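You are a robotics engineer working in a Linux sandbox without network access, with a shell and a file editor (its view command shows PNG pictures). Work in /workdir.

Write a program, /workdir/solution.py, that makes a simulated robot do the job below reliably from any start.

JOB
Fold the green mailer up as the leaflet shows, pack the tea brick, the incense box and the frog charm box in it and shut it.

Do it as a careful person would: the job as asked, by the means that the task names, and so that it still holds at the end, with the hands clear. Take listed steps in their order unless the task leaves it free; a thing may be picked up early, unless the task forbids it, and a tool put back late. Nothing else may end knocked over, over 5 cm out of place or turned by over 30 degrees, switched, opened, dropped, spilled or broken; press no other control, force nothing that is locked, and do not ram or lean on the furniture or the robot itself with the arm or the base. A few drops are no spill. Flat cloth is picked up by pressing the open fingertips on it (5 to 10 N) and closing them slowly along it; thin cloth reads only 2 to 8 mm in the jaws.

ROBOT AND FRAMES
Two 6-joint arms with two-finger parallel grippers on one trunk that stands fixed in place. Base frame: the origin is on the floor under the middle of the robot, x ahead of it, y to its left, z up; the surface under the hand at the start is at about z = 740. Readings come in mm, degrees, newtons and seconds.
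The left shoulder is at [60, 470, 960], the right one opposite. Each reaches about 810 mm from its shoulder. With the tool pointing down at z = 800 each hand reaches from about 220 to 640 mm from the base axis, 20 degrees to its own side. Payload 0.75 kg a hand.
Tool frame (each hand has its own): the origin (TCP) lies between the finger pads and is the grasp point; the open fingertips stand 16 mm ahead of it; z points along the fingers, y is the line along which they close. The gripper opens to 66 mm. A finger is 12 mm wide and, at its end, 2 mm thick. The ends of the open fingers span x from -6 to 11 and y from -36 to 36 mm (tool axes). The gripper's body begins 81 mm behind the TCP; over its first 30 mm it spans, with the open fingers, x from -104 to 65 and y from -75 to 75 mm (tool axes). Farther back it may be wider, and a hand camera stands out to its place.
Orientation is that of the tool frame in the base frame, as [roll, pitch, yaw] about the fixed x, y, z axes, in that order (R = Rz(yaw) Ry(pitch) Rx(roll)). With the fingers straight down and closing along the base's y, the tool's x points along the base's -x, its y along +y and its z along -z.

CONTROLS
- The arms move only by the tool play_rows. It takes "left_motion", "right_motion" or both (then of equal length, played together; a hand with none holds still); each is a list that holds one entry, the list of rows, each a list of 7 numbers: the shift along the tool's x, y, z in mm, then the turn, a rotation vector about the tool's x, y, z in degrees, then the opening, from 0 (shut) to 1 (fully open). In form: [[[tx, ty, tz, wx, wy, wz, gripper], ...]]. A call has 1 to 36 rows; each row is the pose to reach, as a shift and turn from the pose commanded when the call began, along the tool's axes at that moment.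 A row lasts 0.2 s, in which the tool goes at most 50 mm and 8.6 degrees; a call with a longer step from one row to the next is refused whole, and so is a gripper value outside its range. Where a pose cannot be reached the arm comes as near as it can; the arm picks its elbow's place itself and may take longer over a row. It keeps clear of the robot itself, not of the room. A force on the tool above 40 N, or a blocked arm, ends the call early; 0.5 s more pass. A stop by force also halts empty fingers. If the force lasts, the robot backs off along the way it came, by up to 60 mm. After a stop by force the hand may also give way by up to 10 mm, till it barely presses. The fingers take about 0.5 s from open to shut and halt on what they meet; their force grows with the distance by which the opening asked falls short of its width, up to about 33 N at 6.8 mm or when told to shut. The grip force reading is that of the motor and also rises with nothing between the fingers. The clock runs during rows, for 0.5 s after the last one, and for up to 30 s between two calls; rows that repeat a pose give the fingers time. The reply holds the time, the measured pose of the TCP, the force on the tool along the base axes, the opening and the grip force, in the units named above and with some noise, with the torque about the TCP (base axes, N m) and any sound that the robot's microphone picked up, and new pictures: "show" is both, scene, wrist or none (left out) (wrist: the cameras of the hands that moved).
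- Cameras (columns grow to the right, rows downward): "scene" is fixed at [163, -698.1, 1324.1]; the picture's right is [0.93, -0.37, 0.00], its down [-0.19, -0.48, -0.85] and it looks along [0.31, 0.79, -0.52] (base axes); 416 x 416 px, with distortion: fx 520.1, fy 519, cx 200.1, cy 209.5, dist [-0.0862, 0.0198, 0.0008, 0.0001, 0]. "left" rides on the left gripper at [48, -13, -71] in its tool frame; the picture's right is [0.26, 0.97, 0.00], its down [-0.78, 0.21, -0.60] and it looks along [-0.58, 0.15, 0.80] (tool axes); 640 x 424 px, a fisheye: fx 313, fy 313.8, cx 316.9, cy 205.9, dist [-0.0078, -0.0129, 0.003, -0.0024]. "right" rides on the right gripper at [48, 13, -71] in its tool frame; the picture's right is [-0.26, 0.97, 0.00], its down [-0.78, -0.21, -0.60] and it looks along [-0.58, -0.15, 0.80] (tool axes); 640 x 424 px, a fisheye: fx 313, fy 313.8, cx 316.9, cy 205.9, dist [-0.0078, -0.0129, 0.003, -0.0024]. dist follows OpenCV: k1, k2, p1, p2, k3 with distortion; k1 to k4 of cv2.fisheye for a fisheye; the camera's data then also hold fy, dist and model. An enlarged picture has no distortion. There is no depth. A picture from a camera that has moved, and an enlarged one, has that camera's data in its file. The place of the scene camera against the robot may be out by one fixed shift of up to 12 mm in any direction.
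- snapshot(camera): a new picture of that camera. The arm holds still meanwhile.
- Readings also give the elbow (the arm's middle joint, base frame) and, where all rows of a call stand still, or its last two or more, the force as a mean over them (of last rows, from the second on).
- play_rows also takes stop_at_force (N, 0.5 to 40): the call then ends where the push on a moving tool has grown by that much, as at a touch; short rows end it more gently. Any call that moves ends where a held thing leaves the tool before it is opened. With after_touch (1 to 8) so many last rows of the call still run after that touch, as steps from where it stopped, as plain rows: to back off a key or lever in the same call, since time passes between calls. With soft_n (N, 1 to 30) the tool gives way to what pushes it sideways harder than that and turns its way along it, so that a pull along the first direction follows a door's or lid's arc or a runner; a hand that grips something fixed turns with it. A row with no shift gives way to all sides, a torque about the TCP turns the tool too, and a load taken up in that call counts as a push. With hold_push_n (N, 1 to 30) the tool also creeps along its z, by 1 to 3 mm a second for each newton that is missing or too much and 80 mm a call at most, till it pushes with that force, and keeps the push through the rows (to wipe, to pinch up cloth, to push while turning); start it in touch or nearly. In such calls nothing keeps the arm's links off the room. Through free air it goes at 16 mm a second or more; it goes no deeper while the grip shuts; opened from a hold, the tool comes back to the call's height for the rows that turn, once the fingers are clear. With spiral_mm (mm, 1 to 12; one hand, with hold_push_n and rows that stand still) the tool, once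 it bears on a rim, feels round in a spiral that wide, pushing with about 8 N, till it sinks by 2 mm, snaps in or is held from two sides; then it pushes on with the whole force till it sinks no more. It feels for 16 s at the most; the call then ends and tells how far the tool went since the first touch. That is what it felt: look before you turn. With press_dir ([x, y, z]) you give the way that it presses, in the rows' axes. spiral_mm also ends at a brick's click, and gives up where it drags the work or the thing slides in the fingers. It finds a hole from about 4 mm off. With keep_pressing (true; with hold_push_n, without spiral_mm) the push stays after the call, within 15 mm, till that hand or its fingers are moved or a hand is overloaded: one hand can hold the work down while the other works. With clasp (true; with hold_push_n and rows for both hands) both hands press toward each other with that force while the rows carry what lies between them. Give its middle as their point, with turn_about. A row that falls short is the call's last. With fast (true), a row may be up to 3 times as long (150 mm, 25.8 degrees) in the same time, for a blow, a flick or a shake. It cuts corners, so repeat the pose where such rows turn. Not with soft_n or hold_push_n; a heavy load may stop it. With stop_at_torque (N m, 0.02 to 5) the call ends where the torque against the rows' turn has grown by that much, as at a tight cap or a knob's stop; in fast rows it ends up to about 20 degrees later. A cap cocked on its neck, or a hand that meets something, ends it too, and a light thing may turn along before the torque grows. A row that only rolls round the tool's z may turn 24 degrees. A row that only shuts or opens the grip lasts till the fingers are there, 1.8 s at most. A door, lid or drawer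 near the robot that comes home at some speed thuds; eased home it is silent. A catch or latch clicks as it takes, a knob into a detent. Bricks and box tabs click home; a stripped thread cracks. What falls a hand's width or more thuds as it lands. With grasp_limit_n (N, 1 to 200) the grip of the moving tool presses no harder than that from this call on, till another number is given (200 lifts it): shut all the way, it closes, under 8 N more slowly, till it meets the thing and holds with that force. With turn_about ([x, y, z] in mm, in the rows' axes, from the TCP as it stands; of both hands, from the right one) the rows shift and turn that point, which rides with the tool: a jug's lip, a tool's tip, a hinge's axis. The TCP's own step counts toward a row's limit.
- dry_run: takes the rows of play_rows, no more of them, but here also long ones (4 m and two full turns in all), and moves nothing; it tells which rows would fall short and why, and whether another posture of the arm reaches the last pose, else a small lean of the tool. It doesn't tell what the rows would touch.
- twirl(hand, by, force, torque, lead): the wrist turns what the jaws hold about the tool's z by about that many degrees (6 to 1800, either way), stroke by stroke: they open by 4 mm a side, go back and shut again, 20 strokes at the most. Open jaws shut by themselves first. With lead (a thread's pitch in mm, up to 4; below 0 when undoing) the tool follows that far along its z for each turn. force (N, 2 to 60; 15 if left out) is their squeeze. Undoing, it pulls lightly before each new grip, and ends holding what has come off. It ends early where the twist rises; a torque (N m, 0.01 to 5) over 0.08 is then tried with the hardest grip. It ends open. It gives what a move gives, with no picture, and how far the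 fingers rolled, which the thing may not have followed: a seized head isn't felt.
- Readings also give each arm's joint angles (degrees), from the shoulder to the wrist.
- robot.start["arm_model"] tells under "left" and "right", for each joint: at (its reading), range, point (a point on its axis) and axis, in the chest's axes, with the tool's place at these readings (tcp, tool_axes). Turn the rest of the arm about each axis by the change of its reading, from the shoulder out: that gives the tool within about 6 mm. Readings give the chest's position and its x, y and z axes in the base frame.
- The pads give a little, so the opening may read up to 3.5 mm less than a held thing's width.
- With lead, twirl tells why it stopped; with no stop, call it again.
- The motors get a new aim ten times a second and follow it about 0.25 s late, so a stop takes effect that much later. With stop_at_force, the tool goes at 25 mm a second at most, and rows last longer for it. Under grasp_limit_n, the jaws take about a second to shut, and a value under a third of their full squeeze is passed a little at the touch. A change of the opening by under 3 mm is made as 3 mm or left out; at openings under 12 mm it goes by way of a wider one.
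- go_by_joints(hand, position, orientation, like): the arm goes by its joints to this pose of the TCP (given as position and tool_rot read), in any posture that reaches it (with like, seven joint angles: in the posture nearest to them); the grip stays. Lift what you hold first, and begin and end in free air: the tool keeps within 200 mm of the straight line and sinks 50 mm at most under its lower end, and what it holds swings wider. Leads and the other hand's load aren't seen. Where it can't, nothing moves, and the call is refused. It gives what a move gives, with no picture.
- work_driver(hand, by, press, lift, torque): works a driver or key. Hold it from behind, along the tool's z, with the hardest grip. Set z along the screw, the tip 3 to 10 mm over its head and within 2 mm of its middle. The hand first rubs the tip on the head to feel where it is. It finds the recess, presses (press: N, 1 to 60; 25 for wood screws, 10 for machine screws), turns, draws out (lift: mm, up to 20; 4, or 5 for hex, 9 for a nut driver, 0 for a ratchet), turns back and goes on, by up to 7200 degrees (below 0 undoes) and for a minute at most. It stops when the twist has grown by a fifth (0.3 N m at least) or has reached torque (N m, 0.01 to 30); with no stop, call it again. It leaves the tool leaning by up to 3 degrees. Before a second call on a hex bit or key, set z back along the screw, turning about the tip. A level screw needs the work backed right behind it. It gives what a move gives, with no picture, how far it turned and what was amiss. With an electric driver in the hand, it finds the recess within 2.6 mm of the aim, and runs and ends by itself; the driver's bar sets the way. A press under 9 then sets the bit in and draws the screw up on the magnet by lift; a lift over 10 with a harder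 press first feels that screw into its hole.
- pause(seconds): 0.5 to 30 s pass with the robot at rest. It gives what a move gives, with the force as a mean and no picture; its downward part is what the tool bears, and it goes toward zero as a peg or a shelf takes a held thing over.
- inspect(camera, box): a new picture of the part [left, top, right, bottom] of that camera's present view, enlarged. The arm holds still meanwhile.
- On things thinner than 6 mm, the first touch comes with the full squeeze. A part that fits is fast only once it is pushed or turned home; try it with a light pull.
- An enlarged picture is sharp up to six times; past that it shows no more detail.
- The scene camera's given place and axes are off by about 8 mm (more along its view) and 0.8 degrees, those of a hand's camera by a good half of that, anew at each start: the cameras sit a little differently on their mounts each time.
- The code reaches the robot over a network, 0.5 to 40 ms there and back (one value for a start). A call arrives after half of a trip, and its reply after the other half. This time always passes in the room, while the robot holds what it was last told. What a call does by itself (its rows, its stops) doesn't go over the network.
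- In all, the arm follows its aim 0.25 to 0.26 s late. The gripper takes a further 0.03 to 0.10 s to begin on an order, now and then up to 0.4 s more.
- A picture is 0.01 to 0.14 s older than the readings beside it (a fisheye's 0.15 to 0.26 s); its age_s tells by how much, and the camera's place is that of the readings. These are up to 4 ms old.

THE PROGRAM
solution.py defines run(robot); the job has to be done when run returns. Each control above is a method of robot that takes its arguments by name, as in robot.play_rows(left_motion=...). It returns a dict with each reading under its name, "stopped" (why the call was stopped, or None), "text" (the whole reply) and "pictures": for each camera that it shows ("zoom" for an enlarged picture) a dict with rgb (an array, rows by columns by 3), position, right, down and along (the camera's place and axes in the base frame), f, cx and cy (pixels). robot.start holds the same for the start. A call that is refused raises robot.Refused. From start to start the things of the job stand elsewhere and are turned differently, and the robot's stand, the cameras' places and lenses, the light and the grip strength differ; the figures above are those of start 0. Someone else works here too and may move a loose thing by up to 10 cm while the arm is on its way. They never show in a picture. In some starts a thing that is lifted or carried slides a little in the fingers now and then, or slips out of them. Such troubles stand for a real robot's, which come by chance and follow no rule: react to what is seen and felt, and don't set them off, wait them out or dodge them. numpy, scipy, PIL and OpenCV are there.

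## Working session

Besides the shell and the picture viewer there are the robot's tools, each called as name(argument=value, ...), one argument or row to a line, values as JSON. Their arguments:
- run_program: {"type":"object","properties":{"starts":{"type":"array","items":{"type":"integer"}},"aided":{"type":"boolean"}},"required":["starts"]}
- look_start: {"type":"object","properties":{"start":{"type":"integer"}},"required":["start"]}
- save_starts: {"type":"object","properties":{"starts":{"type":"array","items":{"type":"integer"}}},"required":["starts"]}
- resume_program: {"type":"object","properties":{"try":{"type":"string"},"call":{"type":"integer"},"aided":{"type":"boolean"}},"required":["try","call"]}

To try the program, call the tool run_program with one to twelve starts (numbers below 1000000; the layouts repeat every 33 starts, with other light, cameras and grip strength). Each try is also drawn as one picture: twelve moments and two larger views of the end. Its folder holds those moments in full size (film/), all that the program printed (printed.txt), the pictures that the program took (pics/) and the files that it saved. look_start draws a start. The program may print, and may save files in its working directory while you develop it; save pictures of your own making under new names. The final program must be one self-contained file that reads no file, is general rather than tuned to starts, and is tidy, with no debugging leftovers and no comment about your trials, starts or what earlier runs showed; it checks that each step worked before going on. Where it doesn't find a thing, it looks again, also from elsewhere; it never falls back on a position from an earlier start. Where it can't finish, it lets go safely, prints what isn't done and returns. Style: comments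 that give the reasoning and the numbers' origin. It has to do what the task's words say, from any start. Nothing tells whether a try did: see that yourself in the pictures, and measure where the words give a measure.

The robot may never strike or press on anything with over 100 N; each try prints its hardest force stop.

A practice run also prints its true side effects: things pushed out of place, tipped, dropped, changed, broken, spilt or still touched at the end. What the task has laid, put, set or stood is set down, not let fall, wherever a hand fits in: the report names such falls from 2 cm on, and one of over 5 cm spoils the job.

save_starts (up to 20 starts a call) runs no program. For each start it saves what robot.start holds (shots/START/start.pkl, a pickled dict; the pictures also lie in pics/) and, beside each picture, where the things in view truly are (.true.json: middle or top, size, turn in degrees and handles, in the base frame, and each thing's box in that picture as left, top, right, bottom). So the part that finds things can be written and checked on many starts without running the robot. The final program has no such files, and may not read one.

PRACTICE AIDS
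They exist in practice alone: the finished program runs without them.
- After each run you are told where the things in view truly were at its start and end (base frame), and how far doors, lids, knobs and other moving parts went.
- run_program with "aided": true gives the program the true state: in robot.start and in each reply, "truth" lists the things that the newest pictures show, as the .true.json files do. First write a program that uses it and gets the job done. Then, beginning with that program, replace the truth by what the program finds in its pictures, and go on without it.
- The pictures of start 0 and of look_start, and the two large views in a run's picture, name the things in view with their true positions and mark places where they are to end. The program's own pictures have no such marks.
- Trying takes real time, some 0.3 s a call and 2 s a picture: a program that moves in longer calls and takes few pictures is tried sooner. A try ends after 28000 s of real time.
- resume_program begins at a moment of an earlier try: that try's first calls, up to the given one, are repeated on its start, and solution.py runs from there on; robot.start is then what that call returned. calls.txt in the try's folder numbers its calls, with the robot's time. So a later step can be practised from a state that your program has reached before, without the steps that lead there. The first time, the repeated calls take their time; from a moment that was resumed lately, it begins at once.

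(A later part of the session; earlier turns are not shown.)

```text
truly, at the end (base frame, mm): green mailer right wall top middle [398.0, -86.0, 808.0], turned to 94.8 degrees (shut 90.0, open 0.0); green mailer left wall top middle [396.0, 84.0, 808.0], turned to 94.8 degrees (shut 90.0, open 0.0); green mailer right outer wall middle [398.0, -89.0, 775.0], turned to 89.6 degrees (shut 90.0, open 0.0); green mailer right lid wing middle [400.0, -78.0, 782.0], turned to 89.4 degrees (shut 90.0, open 0.0); green mailer right inner wall middle [398.0, -82.0, 775.0], turned to 84.5 degrees (shut 90.0, open 0.0); green mailer left outer wall middle [396.0, 88.0, 775.0], turned to 89.6 degrees (shut 90.0, open 0.0); green mailer left lid wing middle [398.0, 75.0, 782.0], turned to 91.9 degrees (shut 90.0, open 0.0); green mailer left inner wall middle [396.0, 81.0, 775.0], turned to 84.6 degrees (shut 90.0, open 0.0); green mailer lid middle [397.0, -1.0, 806.0], turned to 91.5 degrees (shut 90.0, open 0.0); green mailer front wall middle [346.0, -1.0, 775.0], turned to 89.2 degrees (shut 90.0, open 0.0); green mailer tuck flap middle [349.0, -1.0, 774.0], turned to 88.1 degrees (shut 90.0, open 0.0); green mailer back wall middle [447.0, 0.0, 775.0], turned to 91.1 degrees (shut 90.0, open 0.0); white mug lid middle [395.0, 440.0, 755.0], turned -90.0 degrees; steel infuser middle [395.0, 530.0, 760.0], turned -90.0 degrees; clear cover middle [540.0, 515.0, 796.0], turned -90.0 degrees; small yellow cup middle [410.0, -550.0, 759.0], turned -90.0 degrees
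truly, parts that move: green mailer left front ear turns from 90 (shut) to 0 (open) degrees: -0 at the start, -24.4 to 172 on the way, 89.4 at the end; green mailer front wall turns from 90 (shut) to 0 (open) degrees: 0 at the start, 0 to 147.6 on the way, 89.2 at the end; green mailer left outer wall turns from 90 (shut) to 0 (open) degrees: -0 at the start, -0 to 90.6 on the way, 89.6 at the end; green mailer left wall top turns from 90 (shut) to 0 (open) degrees: -0 at the start, -0.3 to 99.3 on the way, 94.8 at the end; green mailer left inner wall turns from 90 (shut) to 0 (open) degrees: -0 at the start, -0 to 111.2 on the way, 84.6 at the end; green mailer right lid wing turns from 90 (shut) to 0 (open) degrees: 0 at the start, 0 to 168 on the way, 89.4 at the end; green mailer right back ear turns from 90 (shut) to 0 (open) degrees: 0 at the start, -30.6 to 167.9 on the way, 89.4 at the end; green mailer left back ear turns from 90 (shut) to 0 (open) degrees: 0 at the start, -30.6 to 168.8 on the way, 89.5 at the end
The mailer is folded, packed and shut.

start 999331: the program ran to its end; ended at 2010 s after 701 calls; force stops 0; side effects: none; picture: runs/145_start999331/film.png
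truly, at the start (base frame, mm): green mailer middle [298.0, 32.0, 741.0], turned -69.0 degrees; tea brick middle [406.0, 322.0, 748.0], turned -40.0 degrees; green mailer inside top [302.0, 33.0, 743.0], turned -69.0 degrees; incense box middle [542.0, -233.0, 748.0], turned 124.0 degrees; frog charm box middle [325.0, -260.0, 748.0], turned 68.0 degrees; green mailer right front ear middle [260.0, -98.0, 741.0], turned to -0.0 degrees (shut 90.0, open 0.0); green mailer left outer wall middle [254.0, 145.0, 741.0], turned to -0.0 degrees (shut 90.0, open 0.0); green mailer right outer wall middle [342.0, -82.0, 741.0], turned to -0.0 degrees (shut 90.0, open 0.0); green mailer right wall top middle [355.0, -116.0, 741.0], turned to -0.0 degrees (shut 90.0, open 0.0); green mailer left front ear middle [182.0, 102.0, 741.0], turned to -0.0 degrees (shut 90.0, open 0.0); green mailer front wall middle [220.0, 1.0, 741.0], turned to 0.0 degrees (shut 90.0, open 0.0); green mailer left back ear middle [336.0, 161.0, 741.0], turned to 0.0 degrees (shut 90.0, open 0.0); green mailer left wall top middle [240.0, 180.0, 741.0], turned to -0.0 degrees (shut 90.0, open 0.0); green mailer back wall middle [376.0, 62.0, 741.0], turned to -0.0 degrees (shut 90.0, open 0.0); green mailer right inner wall middle [368.0, -150.0, 741.0], turned to -0.0 degrees (shut 90.0, open 0.0); green mailer left inner wall middle [227.0, 213.0, 741.0], turned to -0.0 degrees (shut 90.0, open 0.0)
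truly, at the end (base frame, mm): green mailer right wall top middle [395.0, -91.0, 808.0], turned to 94.8 degrees (shut 90.0, open 0.0); green mailer left wall top middle [410.0, 79.0, 808.0], turned to 94.2 degrees (shut 90.0, open 0.0); green mailer right outer wall middle [395.0, -94.0, 775.0], turned to 89.6 degrees (shut 90.0, open 0.0); green mailer right lid wing middle [398.0, -82.0, 782.0], turned to 92.5 degrees (shut 90.0, open 0.0); green mailer right inner wall middle [396.0, -87.0, 775.0], turned to 84.6 degrees (shut 90.0, open 0.0); green mailer left outer wall middle [411.0, 82.0, 775.0], turned to 89.6 degrees (shut 90.0, open 0.0); green mailer left lid wing middle [411.0, 69.0, 782.0], turned to 92.9 degrees (shut 90.0, open 0.0); green mailer left inner wall middle [410.0, 75.0, 775.0], turned to 85.2 degrees (shut 90.0, open 0.0); green mailer lid middle [403.0, -6.0, 806.0], turned to 91.5 degrees (shut 90.0, open 0.0); green mailer front wall middle [352.0, -2.0, 775.0], turned to 89.2 degrees (shut 90.0, open 0.0); green mailer back wall middle [452.0, -10.0, 775.0], turned to 91.1 degrees (shut 90.0, open 0.0); white mug lid middle [295.0, 490.0, 755.0], turned -90.0 degrees; small teal cup middle [400.0, -500.0, 759.0], turned -90.0 degrees; small yellow cup middle [310.0, -500.0, 759.0], turned -90.0 degrees; small white cup middle [490.0, -500.0, 759.0], turned -90.0 degrees; clear cover middle [440.0, 565.0, 796.0], turned -90.0 degrees
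truly, parts that move: green mailer right front ear turns from 90 (shut) to 0 (open) degrees: -0 at the start, -26.2 to 172 on the way, 89.4 at the end; green mailer left outer wall turns from 90 (shut) to 0 (open) degrees: -0 at the start, -0 to 90.4 on the way, 89.6 at the end; green mailer right outer wall turns from 90 (shut) to 0 (open) degrees: -0 at the start, -0 to 90.4 on the way, 89.6 at the end; green mailer right wall top turns from 90 (shut) to 0 (open) degrees: -0 at the start, -0.7 to 111.1 on the way, 94.8 at the end; green mailer left front ear turns from 90 (shut) to 0 (open) degrees: -0 at the start, -26.2 to 171.7 on the way, 89.4 at the end; green mailer front wall turns from 90 (shut) to 0 (open) degrees: 0 at the start, 0 to 148.2 on the way, 89.2 at the end; green mailer left back ear turns from 90 (shut) to 0 (open) degrees: 0 at the start, -29.1 to 171.8 on the way, 89.5 at the end; green mailer left wall top turns from 90 (shut) to 0 (open) degrees: -0 at the start, -0.4 to 102.7 on the way, 94.2 at the end
A setback in packing the tea brick: a move was cut short: stopped in row 6 (left hand): the held thing left the tool; the commanded pose is now the measured one.
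The mailer is folded, packed and shut.
```

```bash
cd /workdir; cat dev/inside.py; python3 dev/inside.py 145; python3 -c "
print([s%33 for s in [445, 20011, 31337, 86420, 150003, 222229, 314159, 471100, 555019, 640027, 808088, 999331]])"
```

```text
# inside.py run : sheet of the last look into each mailer (the left camera low over it)
import glob,json,sys,numpy as np
from PIL import Image,ImageDraw
ims=[]
for d in sorted(glob.glob(f'/workdir/runs/{sys.argv[1]}_start*')):
    best=None
    for f in sorted(glob.glob(d+'/pics/*_left.json'),key=lambda f:int(f.split('/')[-1].split('_')[0])):
        p=json.load(open(f))['position']
        if abs(p[1])<45 and 935<p[2]<975 and 370<p[0]<440: best=f
    if best is None: continue
    im=Image.open(best[:-4]+'png').crop((160,40,480,300)); ImageDraw.Draw(im).text((4,4),d[-8:]+' '+best.split('/')[-1],fill='yellow'); ims.append(im)
o=Image.new('RGB',(1280,260*-(-len(ims)//4)))
for k,i in enumerate(ims): o.paste(i,(k%4*320,k//4*260))
o.save('/workdir/tmp/in.png')
[16, 13, 20, 26, 18, 7, 32, 25, 25, 25, 17, 25]
```

View /workdir/tmp/in.png

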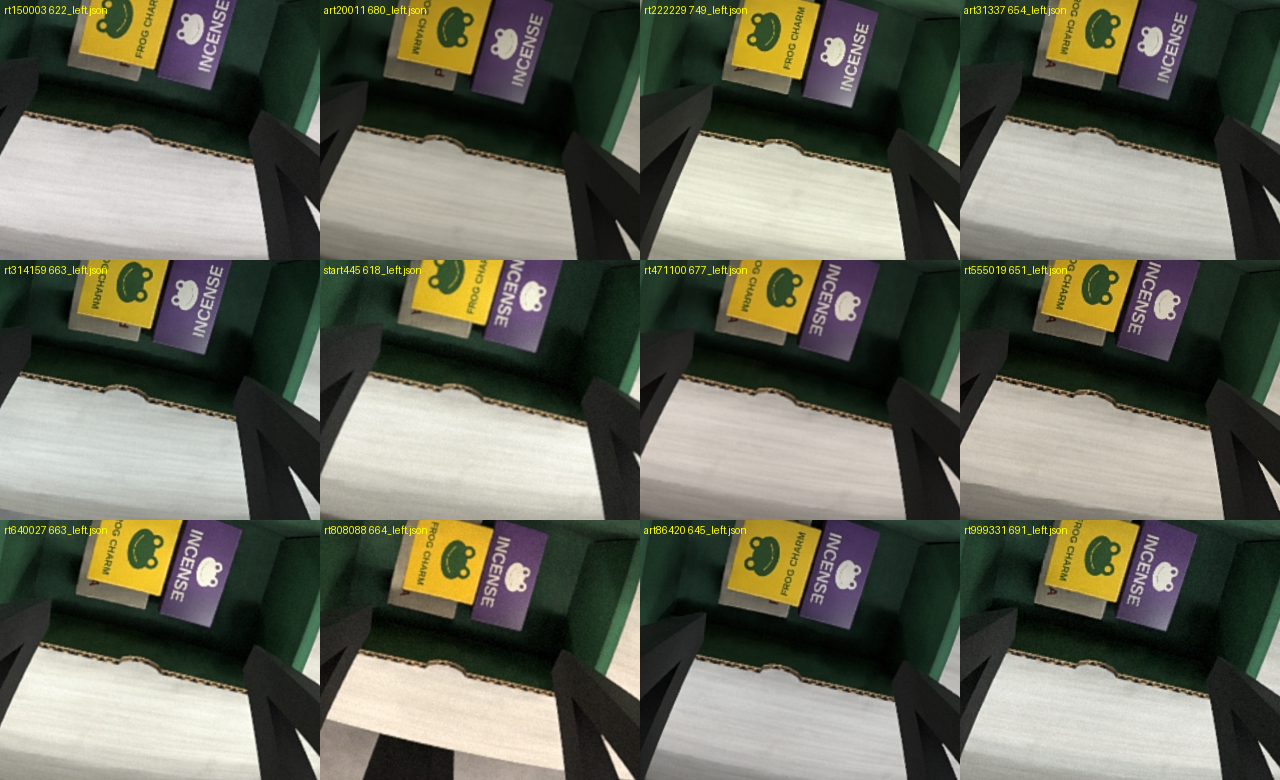

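run_program(
  starts=[33023,66006,99000,132002,165004,198009,231011,264014,297021,330028,363029,396031],
)

```text
start 33023: the program ran to its end; ended at 2024 s after 699 calls; force stops 0; side effects: none; picture: runs/146_start33023/film.png
truly, at the start (base frame, mm): green mailer middle [365.0, 117.0, 741.0], turned -81.0 degrees; tea brick middle [466.0, 354.0, 748.0], turned -22.0 degrees; green mailer inside top [369.0, 118.0, 743.0], turned -81.0 degrees; incense box middle [575.0, -132.0, 748.0], turned 123.0 degrees; frog charm box middle [525.0, -42.0, 748.0], turned -141.0 degrees; green mailer left wall top middle [341.0, 274.0, 741.0], turned to -0.0 degrees (shut 90.0, open 0.0); green mailer left inner wall middle [336.0, 310.0, 741.0], turned to -0.0 degrees (shut 90.0, open 0.0); green mailer right inner wall middle [394.0, -75.0, 741.0], turned to -0.0 degrees (shut 90.0, open 0.0); green mailer left outer wall middle [347.0, 238.0, 741.0], turned to -0.0 degrees (shut 90.0, open 0.0); green mailer right wall top middle [389.0, -40.0, 741.0], turned to -0.0 degrees (shut 90.0, open 0.0); green mailer left back ear middle [430.0, 236.0, 741.0], turned to 0.0 degrees (shut 90.0, open 0.0); green mailer right front ear middle [299.0, -1.0, 741.0], turned to -0.0 degrees (shut 90.0, open 0.0); green mailer right outer wall middle [383.0, -3.0, 741.0], turned to -0.0 degrees (shut 90.0, open 0.0); green mailer left front ear middle [267.0, 211.0, 741.0], turned to -0.0 degrees (shut 90.0, open 0.0); green mailer left lid wing middle [514.0, 243.0, 741.0], turned to 0.0 degrees (shut 90.0, open 0.0); green mailer right back ear middle [463.0, 24.0, 741.0], turned to 0.0 degrees (shut 90.0, open 0.0)
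truly, at the end (base frame, mm): green mailer right wall top middle [394.0, -92.0, 808.0], turned to 94.8 degrees (shut 90.0, open 0.0); green mailer left wall top middle [414.0, 78.0, 808.0], turned to 94.3 degrees (shut 90.0, open 0.0); green mailer left outer wall middle [414.0, 81.0, 775.0], turned to 89.6 degrees (shut 90.0, open 0.0); green mailer right outer wall middle [394.0, -95.0, 775.0], turned to 89.6 degrees (shut 90.0, open 0.0); green mailer left lid wing middle [415.0, 68.0, 782.0], turned to 92.6 degrees (shut 90.0, open 0.0); green mailer right lid wing middle [397.0, -83.0, 782.0], turned to 91.1 degrees (shut 90.0, open 0.0); green mailer left inner wall middle [413.0, 74.0, 775.0], turned to 85.1 degrees (shut 90.0, open 0.0); green mailer right inner wall middle [395.0, -88.0, 775.0], turned to 84.5 degrees (shut 90.0, open 0.0); small yellow cup middle [360.0, -350.0, 759.0], turned -90.0 degrees; small teal cup middle [450.0, -350.0, 759.0], turned -90.0 degrees; green mailer lid middle [404.0, -7.0, 806.0], turned to 91.5 degrees (shut 90.0, open 0.0); green mailer front wall middle [353.0, -1.0, 775.0], turned to 89.2 degrees (shut 90.0, open 0.0); small white cup middle [540.0, -350.0, 759.0], turned -90.0 degrees; green mailer back wall middle [454.0, -13.0, 775.0], turned to 91.1 degrees (shut 90.0, open 0.0); stepped side middle [475.0, -440.0, 811.0], turned -90.0 degrees; board rest middle [475.0, -475.0, 749.0], turned -90.0 degrees
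truly, parts that move: green mailer left wall top turns from 90 (shut) to 0 (open) degrees: -0 at the start, -0.2 to 104.1 on the way, 94.3 at the end; green mailer left inner wall turns from 90 (shut) to 0 (open) degrees: -0 at the start, -0 to 114.9 on the way, 85.1 at the end; green mailer right inner wall turns from 90 (shut) to 0 (open) degrees: -0 at the start, -0 to 111.8 on the way, 84.5 at the end; green mailer left outer wall turns from 90 (shut) to 0 (open) degrees: -0 at the start, -0 to 90.4 on the way, 89.6 at the end; green mailer right wall top turns from 90 (shut) to 0 (open) degrees: -0 at the start, -0.8 to 112 on the way, 94.8 at the end; green mailer left back ear turns from 90 (shut) to 0 (open) degrees: 0 at the start, -31.6 to 170.5 on the way, 89.5 at the end; green mailer right front ear turns from 90 (shut) to 0 (open) degrees: -0 at the start, -28.3 to 171.6 on the way, 89.4 at the end; green mailer right outer wall turns from 90 (shut) to 0 (open) degrees: -0 at the start, -0.2 to 90.4 on the way, 89.6 at the end
The mailer is folded, packed and shut.

start 66006: the program ran to its end; ended at 2025 s after 711 calls; force stops 0; side effects: none; picture: runs/146_start66006/film.png
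truly, at the start (base frame, mm): green mailer middle [260.0, 7.0, 741.0], turned -93.0 degrees; tea brick middle [424.0, 247.0, 748.0], turned -97.0 degrees; green mailer inside top [264.0, 6.0, 743.0], turned -93.0 degrees; incense box middle [340.0, -283.0, 748.0], turned -109.0 degrees; frog charm box middle [465.0, -219.0, 748.0], turned 24.0 degrees; green mailer right lid wing middle [419.0, -105.0, 741.0], turned to 0.0 degrees (shut 90.0, open 0.0); green mailer left back ear middle [348.0, 108.0, 741.0], turned to 0.0 degrees (shut 90.0, open 0.0); green mailer right back ear middle [336.0, -105.0, 741.0], turned to 0.0 degrees (shut 90.0, open 0.0); green mailer left lid wing middle [431.0, 98.0, 741.0], turned to 0.0 degrees (shut 90.0, open 0.0); green mailer left outer wall middle [267.0, 128.0, 741.0], turned to -0.0 degrees (shut 90.0, open 0.0); green mailer back wall middle [344.0, 1.0, 741.0], turned to -0.0 degrees (shut 90.0, open 0.0); green mailer left wall top middle [269.0, 165.0, 741.0], turned to -0.0 degrees (shut 90.0, open 0.0); green mailer right inner wall middle [248.0, -188.0, 741.0], turned to -0.0 degrees (shut 90.0, open 0.0); green mailer lid middle [426.0, -4.0, 741.0], turned to -0.0 degrees (shut 90.0, open 0.0); green mailer right wall top middle [250.0, -152.0, 741.0], turned to -0.0 degrees (shut 90.0, open 0.0); green mailer left inner wall middle [271.0, 201.0, 741.0], turned to -0.0 degrees (shut 90.0, open 0.0)
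truly, at the end (base frame, mm): green mailer right wall top middle [411.0, -87.0, 808.0], turned to 94.8 degrees (shut 90.0, open 0.0); green mailer left wall top middle [422.0, 83.0, 808.0], turned to 94.8 degrees (shut 90.0, open 0.0); green mailer right outer wall middle [411.0, -91.0, 775.0], turned to 89.6 degrees (shut 90.0, open 0.0); green mailer right lid wing middle [414.0, -78.0, 782.0], turned to 92.9 degrees (shut 90.0, open 0.0); green mailer right inner wall middle [411.0, -83.0, 775.0], turned to 84.6 degrees (shut 90.0, open 0.0); green mailer left outer wall middle [422.0, 86.0, 775.0], turned to 89.6 degrees (shut 90.0, open 0.0); green mailer left lid wing middle [423.0, 73.0, 782.0], turned to 94.6 degrees (shut 90.0, open 0.0); green mailer left inner wall middle [422.0, 79.0, 775.0], turned to 84.5 degrees (shut 90.0, open 0.0); green mailer lid middle [417.0, -2.0, 806.0], turned to 91.5 degrees (shut 90.0, open 0.0); green mailer front wall middle [366.0, 1.0, 775.0], turned to 89.2 degrees (shut 90.0, open 0.0); green mailer tuck flap middle [369.0, 1.0, 774.0], turned to 88.1 degrees (shut 90.0, open 0.0); green mailer back wall middle [466.0, -5.0, 775.0], turned to 91.1 degrees (shut 90.0, open 0.0); small teal cup middle [400.0, -450.0, 759.0], turned -90.0 degrees; small yellow cup middle [310.0, -450.0, 759.0], turned -90.0 degrees; small white cup middle [490.0, -450.0, 759.0], turned -90.0 degrees; stepped side middle [425.0, -540.0, 811.0], turned -90.0 degrees
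truly, parts that move: green mailer right lid wing turns from 90 (shut) to 0 (open) degrees: 0 at the start, -0.4 to 168.7 on the way, 92.9 at the end; green mailer left back ear turns from 90 (shut) to 0 (open) degrees: 0 at the start, -32 to 170.3 on the way, 89.5 at the end; green mailer right back ear turns from 90 (shut) to 0 (open) degrees: 0 at the start, -32 to 171.2 on the way, 89.4 at the end; green mailer left lid wing turns from 90 (shut) to 0 (open) degrees: 0 at the start, 0 to 169.7 on the way, 94.6 at the end; green mailer left outer wall turns from 90 (shut) to 0 (open) degrees: -0 at the start, -0.5 to 90.4 on the way, 89.6 at the end; green mailer back wall turns from 90 (shut) to 0 (open) degrees: -0 at the start, -0 to 150 on the way, 91.1 at the end; green mailer left wall top turns from 90 (shut) to 0 (open) degrees: -0 at the start, -0.6 to 110.5 on the way, 94.8 at the end; green mailer right inner wall turns from 90 (shut) to 0 (open) degrees: -0 at the start, -0 to 112.3 on the way, 84.6 at the end
The mailer is folded, packed and shut.

start 99000: the program ran to its end; ended at 2049 s after 703 calls; force stops 0; side effects: none; picture: runs/146_start99000/film.png
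truly, at the start (base frame, mm): green mailer middle [309.0, 25.0, 741.0], turned -65.0 degrees; tea brick middle [473.0, 244.0, 748.0], turned -164.0 degrees; green mailer inside top [313.0, 27.0, 743.0], turned -65.0 degrees; incense box middle [494.0, -119.0, 748.0], turned 6.0 degrees; frog charm box middle [559.0, -214.0, 748.0], turned 26.0 degrees; green mailer right inner wall middle [390.0, -152.0, 741.0], turned to -0.0 degrees (shut 90.0, open 0.0); green mailer left back ear middle [340.0, 157.0, 741.0], turned to 0.0 degrees (shut 90.0, open 0.0); green mailer right wall top middle [375.0, -120.0, 741.0], turned to -0.0 degrees (shut 90.0, open 0.0); green mailer left outer wall middle [259.0, 136.0, 741.0], turned to -0.0 degrees (shut 90.0, open 0.0); green mailer back wall middle [386.0, 60.0, 741.0], turned to -0.0 degrees (shut 90.0, open 0.0); green mailer right outer wall middle [360.0, -86.0, 741.0], turned to -0.0 degrees (shut 90.0, open 0.0); green mailer left wall top middle [243.0, 169.0, 741.0], turned to -0.0 degrees (shut 90.0, open 0.0); green mailer left lid wing middle [418.0, 186.0, 741.0], turned to 0.0 degrees (shut 90.0, open 0.0); green mailer right front ear middle [279.0, -107.0, 741.0], turned to -0.0 degrees (shut 90.0, open 0.0); green mailer lid middle [461.0, 94.0, 741.0], turned to -0.0 degrees (shut 90.0, open 0.0); green mailer left inner wall middle [228.0, 202.0, 741.0], turned to -0.0 degrees (shut 90.0, open 0.0)
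truly, at the end (base frame, mm): green mailer right wall top middle [399.0, -77.0, 809.0], turned to 89.1 degrees (shut 90.0, open 0.0); green mailer left wall top middle [407.0, 93.0, 808.0], turned to 94.6 degrees (shut 90.0, open 0.0); green mailer right outer wall middle [399.0, -81.0, 775.0], turned to 89.6 degrees (shut 90.0, open 0.0); green mailer right lid wing middle [401.0, -70.0, 782.0], turned to 89.1 degrees (shut 90.0, open 0.0); green mailer right inner wall middle [399.0, -73.0, 776.0], turned to 90.2 degrees (shut 90.0, open 0.0); green mailer left outer wall middle [407.0, 96.0, 775.0], turned to 89.6 degrees (shut 90.0, open 0.0); green mailer left lid wing middle [409.0, 83.0, 782.0], turned to 94.2 degrees (shut 90.0, open 0.0); green mailer left inner wall middle [407.0, 89.0, 775.0], turned to 84.8 degrees (shut 90.0, open 0.0); green mailer lid middle [403.0, 8.0, 806.0], turned to 91.5 degrees (shut 90.0, open 0.0); green mailer front wall middle [352.0, 10.0, 775.0], turned to 89.2 degrees (shut 90.0, open 0.0); green mailer tuck flap middle [355.0, 10.0, 774.0], turned to 88.1 degrees (shut 90.0, open 0.0); green mailer back wall middle [453.0, 5.0, 775.0], turned to 91.1 degrees (shut 90.0, open 0.0); small yellow cup middle [360.0, -450.0, 759.0], turned -90.0 degrees; small teal cup middle [450.0, -450.0, 759.0], turned -90.0 degrees; small white cup middle [540.0, -450.0, 759.0], turned -90.0 degrees; stepped side middle [475.0, -540.0, 811.0], turned -90.0 degrees
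truly, parts that move: green mailer right inner wall turns from 90 (shut) to 0 (open) degrees: -0 at the start, -0 to 110.7 on the way, 90.2 at the end; green mailer left back ear turns from 90 (shut) to 0 (open) degrees: 0 at the start, -32.9 to 170.6 on the way, 89.5 at the end; green mailer right wall top turns from 90 (shut) to 0 (open) degrees: -0 at the start, -0.2 to 99.8 on the way, 89.1 at the end; green mailer left outer wall turns from 90 (shut) to 0 (open) degrees: -0 at the start, -0 to 90.5 on the way, 89.6 at the end; green mailer back wall turns from 90 (shut) to 0 (open) degrees: -0 at the start, -0 to 150.3 on the way, 91.1 at the end; green mailer right outer wall turns from 90 (shut) to 0 (open) degrees: -0 at the start, -0.1 to 90.4 on the way, 89.6 at the end; green mailer left wall top turns from 90 (shut) to 0 (open) degrees: -0 at the start, -0.2 to 105.9 on the way, 94.6 at the end; green mailer left lid wing turns from 90 (shut) to 0 (open) degrees: 0 at the start, 0 to 168.4 on the way, 94.2 at the end
The mailer is folded, packed and shut.

start 132002: the program ran to its end; ended at 2185 s after 730 calls; force stops 2, the hardest at 40 N; side effects: none; picture: runs/146_start132002/film.png
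truly, at the start (base frame, mm): green mailer middle [245.0, -103.0, 741.0], turned -92.0 degrees; tea brick middle [529.0, 277.0, 748.0], turned 173.0 degrees; green mailer inside top [249.0, -103.0, 743.0], turned -92.0 degrees; incense box middle [540.0, -205.0, 748.0], turned -133.0 degrees; frog charm box middle [553.0, -331.0, 748.0], turned 160.0 degrees; small teal cup middle [400.0, -500.0, 759.0], turned -90.0 degrees; small white cup middle [490.0, -500.0, 759.0], turned -90.0 degrees; green mailer left outer wall middle [249.0, 19.0, 741.0], turned to -0.0 degrees (shut 90.0, open 0.0); green mailer left wall top middle [250.0, 56.0, 741.0], turned to -0.0 degrees (shut 90.0, open 0.0); green mailer left back ear middle [331.0, 1.0, 741.0], turned to 0.0 degrees (shut 90.0, open 0.0); green mailer left inner wall middle [251.0, 91.0, 741.0], turned to -0.0 degrees (shut 90.0, open 0.0); stepped side middle [425.0, -590.0, 811.0], turned -90.0 degrees; small yellow cup middle [310.0, -500.0, 759.0], turned -90.0 degrees; green mailer left front ear middle [166.0, 6.0, 741.0], turned to -0.0 degrees (shut 90.0, open 0.0); green mailer right lid wing middle [408.0, -210.0, 741.0], turned to 0.0 degrees (shut 90.0, open 0.0); green mailer left lid wing middle [414.0, -7.0, 741.0], turned to 0.0 degrees (shut 90.0, open 0.0)
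truly, at the end (base frame, mm): green mailer middle [389.0, -5.0, 741.0], turned -90.0 degrees; tea brick middle [529.0, 277.0, 748.0], turned 173.0 degrees; green mailer inside top [393.0, -5.0, 743.0], turned -90.0 degrees; incense box middle [477.0, -285.0, 748.0], turned -89.0 degrees; frog charm box middle [553.0, -331.0, 748.0], turned 160.0 degrees; green mailer right lid wing middle [444.0, -106.0, 857.0], turned to -0.6 degrees (shut 90.0, open 0.0); green mailer left lid wing middle [443.0, 97.0, 857.0], turned to 1.1 degrees (shut 90.0, open 0.0); green mailer right wall top middle [389.0, -153.0, 775.0], turned to -58.9 degrees (shut 90.0, open 0.0); green mailer right inner wall middle [390.0, -185.0, 758.0], turned to -1.1 degrees (shut 90.0, open 0.0); green mailer left wall top middle [389.0, 80.0, 809.0], turned to 84.3 degrees (shut 90.0, open 0.0); green mailer tuck flap middle [444.0, -5.0, 936.0], turned to 5.0 degrees (shut 90.0, open 0.0); green mailer right outer wall middle [389.0, -122.0, 759.0], turned to 31.7 degrees (shut 90.0, open 0.0); green mailer right front ear middle [360.0, -91.0, 774.0], turned to 87.0 degrees (shut 90.0, open 0.0); green mailer right back ear middle [419.0, -91.0, 774.0], turned to 87.0 degrees (shut 90.0, open 0.0); green mailer left outer wall middle [389.0, 84.0, 775.0], turned to 89.6 degrees (shut 90.0, open 0.0); green mailer left front ear middle [360.0, 80.0, 774.0], turned to 89.4 degrees (shut 90.0, open 0.0)
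truly, parts that move: green mailer left outer wall turns from 90 (shut) to 0 (open) degrees: -0 at the start, -0.1 to 90.9 on the way, 89.6 at the end; green mailer left wall top turns from 90 (shut) to 0 (open) degrees: -0 at the start, -0.2 to 85.8 on the way, 84.3 at the end; green mailer left back ear turns from 90 (shut) to 0 (open) degrees: 0 at the start, -33.4 to 172 on the way, 89.4 at the end; green mailer left inner wall turns from 90 (shut) to 0 (open) degrees: -0 at the start, -0 to 113.1 on the way, 95 at the end; green mailer left front ear turns from 90 (shut) to 0 (open) degrees: -0 at the start, -27.6 to 171.9 on the way, 89.4 at the end; green mailer right lid wing turns from 90 (shut) to 0 (open) degrees: 0 at the start, -0.7 to 0.1 on the way, -0.6 at the end; green mailer left lid wing turns from 90 (shut) to 0 (open) degrees: 0 at the start, 0 to 6.8 on the way, 1.1 at the end; green mailer right inner wall turns from 90 (shut) to 0 (open) degrees: -0 at the start, -8.8 to 12.8 on the way, -1.1 at the end
A setback in lifting the front wall: a move was cut short: stopped in row 6 (right hand): the force on the tool passed its limit at 40 N (the readings are from after the stop); the commanded pose is now the measured one.
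A setback in lifting the front wall: a move was cut short: stopped in row 8 (right hand): the force on the tool passed its limit at 40 N (the readings are from after the stop); the commanded pose is now the measured one.
A setback in raising the side walls and rolling them in: the mailer is not where it was.
A setback in sliding the mailer into place: the mailer lies out of reach.
A setback in sliding the mailer into place: the mailer lies out of reach.
Gave up: raising the side walls and rolling them in. Not done: making the side walls, packing the three boxes, shutting the mailer.

start 165004: the program ran to its end; ended at 1912 s after 664 calls; force stops 0; side effects: none; picture: runs/146_start165004/film.png
truly, at the start (base frame, mm): green mailer middle [314.0, -37.0, 741.0], turned -107.0 degrees; tea brick middle [591.0, 302.0, 748.0], turned -176.0 degrees; green mailer inside top [318.0, -38.0, 743.0], turned -107.0 degrees; incense box middle [591.0, -298.0, 748.0], turned 76.0 degrees; frog charm box middle [505.0, -339.0, 748.0], turned -179.0 degrees; green mailer right lid wing middle [443.0, -183.0, 741.0], turned to 0.0 degrees (shut 90.0, open 0.0); green mailer right back ear middle [362.0, -164.0, 741.0], turned to 0.0 degrees (shut 90.0, open 0.0); green mailer left front ear middle [266.0, 89.0, 741.0], turned to -0.0 degrees (shut 90.0, open 0.0); green mailer front wall middle [234.0, -13.0, 741.0], turned to 0.0 degrees (shut 90.0, open 0.0); green mailer left outer wall middle [350.0, 79.0, 741.0], turned to -0.0 degrees (shut 90.0, open 0.0); green mailer right inner wall middle [257.0, -224.0, 741.0], turned to -0.0 degrees (shut 90.0, open 0.0); green mailer right wall top middle [268.0, -189.0, 741.0], turned to -0.0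 degrees (shut 90.0, open 0.0); small yellow cup middle [360.0, -500.0, 759.0], turned -90.0 degrees; small teal cup middle [450.0, -500.0, 759.0], turned -90.0 degrees; green mailer left wall top middle [360.0, 115.0, 741.0], turned to -0.0 degrees (shut 90.0, open 0.0); green mailer right outer wall middle [278.0, -154.0, 741.0], turned to -0.0 degrees (shut 90.0, open 0.0)
truly, at the end (base frame, mm): green mailer right wall top middle [398.0, -78.0, 808.0], turned to 94.9 degrees (shut 90.0, open 0.0); green mailer left wall top middle [397.0, 93.0, 808.0], turned to 94.8 degrees (shut 90.0, open 0.0); green mailer right outer wall middle [398.0, -81.0, 775.0], turned to 89.6 degrees (shut 90.0, open 0.0); green mailer right lid wing middle [400.0, -68.0, 782.0], turned to 92.6 degrees (shut 90.0, open 0.0); green mailer right inner wall middle [398.0, -74.0, 775.0], turned to 84.5 degrees (shut 90.0, open 0.0); green mailer left outer wall middle [397.0, 96.0, 775.0], turned to 89.6 degrees (shut 90.0, open 0.0); green mailer left lid wing middle [399.0, 83.0, 782.0], turned to 94.0 degrees (shut 90.0, open 0.0); green mailer left inner wall middle [397.0, 89.0, 775.0], turned to 84.6 degrees (shut 90.0, open 0.0); green mailer lid middle [397.0, 8.0, 806.0], turned to 91.5 degrees (shut 90.0, open 0.0); green mailer front wall middle [346.0, 7.0, 775.0], turned to 89.2 degrees (shut 90.0, open 0.0); green mailer tuck flap middle [349.0, 7.0, 774.0], turned to 88.1 degrees (shut 90.0, open 0.0); green mailer back wall middle [447.0, 8.0, 775.0], turned to 91.1 degrees (shut 90.0, open 0.0); small yellow cup middle [360.0, -500.0, 759.0], turned -90.0 degrees; white mug lid middle [345.0, 490.0, 755.0], turned -90.0 degrees; small teal cup middle [450.0, -500.0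, 759.0], turned -90.0 degrees; small white cup middle [540.0, -500.0, 759.0], turned -90.0 degrees
truly, parts that move: green mailer right lid wing turns from 90 (shut) to 0 (open) degrees: 0 at the start, -1 to 168.7 on the way, 92.6 at the end; green mailer right back ear turns from 90 (shut) to 0 (open) degrees: 0 at the start, -29.4 to 172 on the way, 89.5 at the end; green mailer left front ear turns from 90 (shut) to 0 (open) degrees: -0 at the start, -28.7 to 171.9 on the way, 89.4 at the end; green mailer front wall turns from 90 (shut) to 0 (open) degrees: 0 at the start, 0 to 149.3 on the way, 89.2 at the end; green mailer left outer wall turns from 90 (shut) to 0 (open) degrees: -0 at the start, -0.1 to 90.4 on the way, 89.6 at the end; green mailer right inner wall turns from 90 (shut) to 0 (open) degrees: -0 at the start, -0 to 110.1 on the way, 84.5 at the end; green mailer right wall top turns from 90 (shut) to 0 (open) degrees: -0 at the start, -1 to 116.3 on the way, 94.9 at the end; green mailer left wall top turns from 90 (shut) to 0 (open) degrees: -0 at the start, -0.5 to 111.4 on the way, 94.8 at the end
The mailer is folded, packed and shut.

start 198009: the program ran to its end; ended at 2326 s after 813 calls; force stops 0; side effects: none; picture: runs/146_start198009/film.png
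truly, at the start (base frame, mm): green mailer middle [341.0, -35.0, 741.0], turned -89.0 degrees; tea brick middle [485.0, 315.0, 748.0], turned 140.0 degrees; green mailer inside top [345.0, -35.0, 743.0], turned -89.0 degrees; incense box middle [612.0, -179.0, 748.0], turned 156.0 degrees; frog charm box middle [458.0, -210.0, 748.0], turned -148.0 degrees; green mailer left inner wall middle [336.0, 160.0, 741.0], turned to -0.0 degrees (shut 90.0, open 0.0); green mailer left wall top middle [337.0, 124.0, 741.0], turned to -0.0 degrees (shut 90.0, open 0.0); green mailer left back ear middle [421.0, 74.0, 741.0], turned to 0.0 degrees (shut 90.0, open 0.0); green mailer left outer wall middle [338.0, 87.0, 741.0], turned to -0.0 degrees (shut 90.0, open 0.0); green mailer left lid wing middle [504.0, 71.0, 741.0], turned to 0.0 degrees (shut 90.0, open 0.0); green mailer left front ear middle [256.0, 70.0, 741.0], turned to -0.0 degrees (shut 90.0, open 0.0); green mailer back wall middle [425.0, -33.0, 741.0], turned to -0.0 degrees (shut 90.0, open 0.0); green mailer right inner wall middle [346.0, -230.0, 741.0], turned to -0.0 degrees (shut 90.0, open 0.0); green mailer right wall top middle [345.0, -194.0, 741.0], turned to -0.0 degrees (shut 90.0, open 0.0); green mailer right outer wall middle [344.0, -157.0, 741.0], turned to -0.0 degrees (shut 90.0, open 0.0); green mailer lid middle [508.0, -31.0, 741.0], turned to -0.0 degrees (shut 90.0, open 0.0)
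truly, at the end (base frame, mm): green mailer right wall top middle [404.0, -93.0, 808.0], turned to 94.8 degrees (shut 90.0, open 0.0); green mailer left wall top middle [397.0, 77.0, 809.0], turned to 86.6 degrees (shut 90.0, open 0.0); green mailer right outer wall middle [404.0, -96.0, 775.0], turned to 89.6 degrees (shut 90.0, open 0.0); green mailer right lid wing middle [406.0, -83.0, 782.0], turned to 94.6 degrees (shut 90.0, open 0.0); green mailer right inner wall middle [404.0, -89.0, 775.0], turned to 84.6 degrees (shut 90.0, open 0.0); green mailer left outer wall middle [397.0, 81.0, 775.0], turned to 89.6 degrees (shut 90.0, open 0.0); green mailer left lid wing middle [400.0, 69.0, 782.0], turned to 89.7 degrees (shut 90.0, open 0.0); green mailer left inner wall middle [398.0, 74.0, 776.0], turned to 92.7 degrees (shut 90.0, open 0.0); green mailer lid middle [401.0, -8.0, 806.0], turned to 91.5 degrees (shut 90.0, open 0.0); green mailer front wall middle [350.0, -10.0, 775.0], turned to 89.2 degrees (shut 90.0, open 0.0); green mailer back wall middle [451.0, -6.0, 775.0], turned to 91.1 degrees (shut 90.0, open 0.0); small yellow cup middle [410.0, -450.0, 759.0], turned -90.0 degrees; small teal cup middle [500.0, -450.0, 759.0], turned -90.0 degrees; small white cup middle [590.0, -450.0, 759.0], turned -90.0 degrees; white mug lid middle [395.0, 540.0, 755.0], turned -90.0 degrees; stepped side middle [525.0, -540.0, 811.0], turned -90.0 degrees
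truly, parts that move: green mailer left inner wall turns from 90 (shut) to 0 (open) degrees: -0 at the start, -0 to 113 on the way, 92.7 at the end; green mailer left wall top turns from 90 (shut) to 0 (open) degrees: -0 at the start, -0.7 to 114.9 on the way, 86.6 at the end; green mailer left back ear turns from 90 (shut) to 0 (open) degrees: 0 at the start, -29.3 to 172 on the way, 89.4 at the end; green mailer left outer wall turns from 90 (shut) to 0 (open) degrees: -0 at the start, -0 to 90.4 on the way, 89.6 at the end; green mailer left lid wing turns from 90 (shut) to 0 (open) degrees: 0 at the start, 0 to 168.1 on the way, 89.7 at the end; green mailer left front ear turns from 90 (shut) to 0 (open) degrees: -0 at the start, -27.2 to 171.9 on the way, 89.5 at the end; green mailer back wall turns from 90 (shut) to 0 (open) degrees: -0 at the start, -0 to 149.3 on the way, 91.1 at the end; green mailer right inner wall turns from 90 (shut) to 0 (open) degrees: -0 at the start, -11.6 to 111.7 on the way, 84.6 at the end
A setback in raising the side walls and rolling them in: the flap is not in the jaws.
The mailer is folded, packed and shut.

start 231011: the program ran to its end; ended at 2095 s after 735 calls; force stops 0; side effects: none; picture: runs/146_start231011/film.png
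truly, at the start (base frame, mm): green mailer middle [301.0, -23.0, 741.0], turned -68.0 degrees; tea brick middle [598.0, 186.0, 748.0], turned -117.0 degrees; green mailer inside top [305.0, -22.0, 743.0], turned -68.0 degrees; incense box middle [498.0, -149.0, 748.0], turned 130.0 degrees; frog charm box middle [533.0, -333.0, 748.0], turned -91.0 degrees; green mailer right inner wall middle [373.0, -204.0, 741.0], turned to -0.0 degrees (shut 90.0, open 0.0); green mailer right wall top middle [360.0, -171.0, 741.0], turned to -0.0 degrees (shut 90.0, open 0.0); green mailer right outer wall middle [346.0, -136.0, 741.0], turned to -0.0 degrees (shut 90.0, open 0.0); green mailer right front ear middle [264.0, -153.0, 741.0], turned to -0.0 degrees (shut 90.0, open 0.0); green mailer right back ear middle [417.0, -92.0, 741.0], turned to 0.0 degrees (shut 90.0, open 0.0); green mailer right lid wing middle [493.0, -56.0, 741.0], turned to 0.0 degrees (shut 90.0, open 0.0); green mailer front wall middle [223.0, -54.0, 741.0], turned to 0.0 degrees (shut 90.0, open 0.0); green mailer back wall middle [379.0, 8.0, 741.0], turned to -0.0 degrees (shut 90.0, open 0.0); green mailer left outer wall middle [256.0, 90.0, 741.0], turned to -0.0 degrees (shut 90.0, open 0.0); green mailer left wall top middle [242.0, 125.0, 741.0], turned to -0.0 degrees (shut 90.0, open 0.0); green mailer left back ear middle [338.0, 107.0, 741.0], turned to 0.0 degrees (shut 90.0, open 0.0)
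truly, at the end (base frame, mm): green mailer left wall top middle [392.0, 88.0, 809.0], turned to 89.4 degrees (shut 90.0, open 0.0); green mailer right wall top middle [400.0, -82.0, 808.0], turned to 93.6 degrees (shut 90.0, open 0.0); green mailer left outer wall middle [392.0, 92.0, 775.0], turned to 89.6 degrees (shut 90.0, open 0.0); green mailer right outer wall middle [400.0, -85.0, 775.0], turned to 89.6 degrees (shut 90.0, open 0.0); green mailer left lid wing middle [395.0, 78.0, 782.0], turned to 94.6 degrees (shut 90.0, open 0.0); green mailer left inner wall middle [393.0, 84.0, 776.0], turned to 90.0 degrees (shut 90.0, open 0.0); green mailer right lid wing middle [401.0, -72.0, 782.0], turned to 94.7 degrees (shut 90.0, open 0.0); green mailer right inner wall middle [400.0, -78.0, 775.0], turned to 85.8 degrees (shut 90.0, open 0.0); green mailer lid middle [396.0, 3.0, 806.0], turned to 91.5 degrees (shut 90.0, open 0.0); green mailer front wall middle [345.0, 1.0, 775.0], turned to 89.2 degrees (shut 90.0, open 0.0); green mailer tuck flap middle [348.0, 1.0, 774.0], turned to 88.1 degrees (shut 90.0, open 0.0); green mailer back wall middle [446.0, 5.0, 775.0], turned to 91.1 degrees (shut 90.0, open 0.0); white mug lid middle [345.0, 490.0, 755.0], turned -90.0 degrees; small yellow cup middle [360.0, -500.0, 759.0], turned -90.0 degrees; small teal cup middle [450.0, -500.0, 759.0], turned -90.0 degrees; small white cup middle [540.0, -500.0, 759.0], turned -90.0 degrees
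truly, parts that move: green mailer right inner wall turns from 90 (shut) to 0 (open) degrees: -0 at the start, -0 to 112.6 on the way, 85.8 at the end; green mailer right wall top turns from 90 (shut) to 0 (open) degrees: -0 at the start, -0.2 to 95.1 on the way, 93.6 at the end; green mailer right outer wall turns from 90 (shut) to 0 (open) degrees: -0 at the start, -0 to 90.4 on the way, 89.6 at the end; green mailer right front ear turns from 90 (shut) to 0 (open) degrees: -0 at the start, -29.8 to 172 on the way, 89.4 at the end; green mailer right back ear turns from 90 (shut) to 0 (open) degrees: 0 at the start, -29.4 to 168.2 on the way, 89.4 at the end; green mailer right lid wing turns from 90 (shut) to 0 (open) degrees: 0 at the start, 0 to 164.7 on the way, 94.7 at the end; green mailer front wall turns from 90 (shut) to 0 (open) degrees: 0 at the start, 0 to 149.6 on the way, 89.2 at the end; green mailer back wall turns from 90 (shut) to 0 (open) degrees: -0 at the start, -0 to 149.3 on the way, 91.1 at the end
The mailer is folded, packed and shut.

start 264014: the program ran to its end; ended at 2090 s after 733 calls; force stops 0; side effects: none; picture: runs/146_start264014/film.png
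truly, at the start (base frame, mm): green mailer middle [336.0, 28.0, 741.0], turned -83.0 degrees; tea brick middle [613.0, 257.0, 748.0], turned -56.0 degrees; green mailer inside top [340.0, 29.0, 743.0], turned -83.0 degrees; incense box middle [611.0, -247.0, 748.0], turned 165.0 degrees; frog charm box middle [409.0, -309.0, 748.0], turned 163.0 degrees; green mailer right inner wall middle [361.0, -165.0, 741.0], turned to -0.0 degrees (shut 90.0, open 0.0); green mailer right wall top middle [357.0, -129.0, 741.0], turned to -0.0 degrees (shut 90.0, open 0.0); green mailer right outer wall middle [352.0, -93.0, 741.0], turned to -0.0 degrees (shut 90.0, open 0.0); green mailer right back ear middle [432.0, -68.0, 741.0], turned to 0.0 degrees (shut 90.0, open 0.0); green mailer right front ear middle [268.0, -89.0, 741.0], turned to -0.0 degrees (shut 90.0, open 0.0); green mailer right lid wing middle [514.0, -51.0, 741.0], turned to 0.0 degrees (shut 90.0, open 0.0); green mailer left front ear middle [240.0, 124.0, 741.0], turned to -0.0 degrees (shut 90.0, open 0.0); green mailer left outer wall middle [320.0, 149.0, 741.0], turned to -0.0 degrees (shut 90.0, open 0.0); green mailer left wall top middle [316.0, 186.0, 741.0], turned to -0.0 degrees (shut 90.0, open 0.0); green mailer front wall middle [253.0, 17.0, 741.0], turned to 0.0 degrees (shut 90.0, open 0.0); green mailer left inner wall middle [311.0, 221.0, 741.0], turned to -0.0 degrees (shut 90.0, open 0.0)
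truly, at the end (base frame, mm): green mailer right wall top middle [411.0, -95.0, 808.0], turned to 94.3 degrees (shut 90.0, open 0.0); green mailer left wall top middle [406.0, 76.0, 808.0], turned to 94.8 degrees (shut 90.0, open 0.0); green mailer right outer wall middle [411.0, -98.0, 775.0], turned to 89.6 degrees (shut 90.0, open 0.0); green mailer right lid wing middle [413.0, -85.0, 782.0], turned to 92.0 degrees (shut 90.0, open 0.0); green mailer right inner wall middle [411.0, -91.0, 775.0], turned to 85.1 degrees (shut 90.0, open 0.0); green mailer left outer wall middle [406.0, 79.0, 775.0], turned to 89.6 degrees (shut 90.0, open 0.0); green mailer left lid wing middle [408.0, 68.0, 782.0], turned to 89.1 degrees (shut 90.0, open 0.0); green mailer left inner wall middle [406.0, 72.0, 775.0], turned to 84.5 degrees (shut 90.0, open 0.0); green mailer lid middle [409.0, -9.0, 806.0], turned to 91.5 degrees (shut 90.0, open 0.0); green mailer front wall middle [357.0, -11.0, 775.0], turned to 89.2 degrees (shut 90.0, open 0.0); green mailer tuck flap middle [360.0, -11.0, 774.0], turned to 88.1 degrees (shut 90.0, open 0.0); green mailer back wall middle [458.0, -8.0, 775.0], turned to 91.1 degrees (shut 90.0, open 0.0); white mug lid middle [345.0, 490.0, 755.0], turned -90.0 degrees; small yellow cup middle [360.0, -500.0, 759.0], turned -90.0 degrees; small teal cup middle [450.0, -500.0, 759.0], turned -90.0 degrees; small white cup middle [540.0, -500.0, 759.0], turned -90.0 degrees
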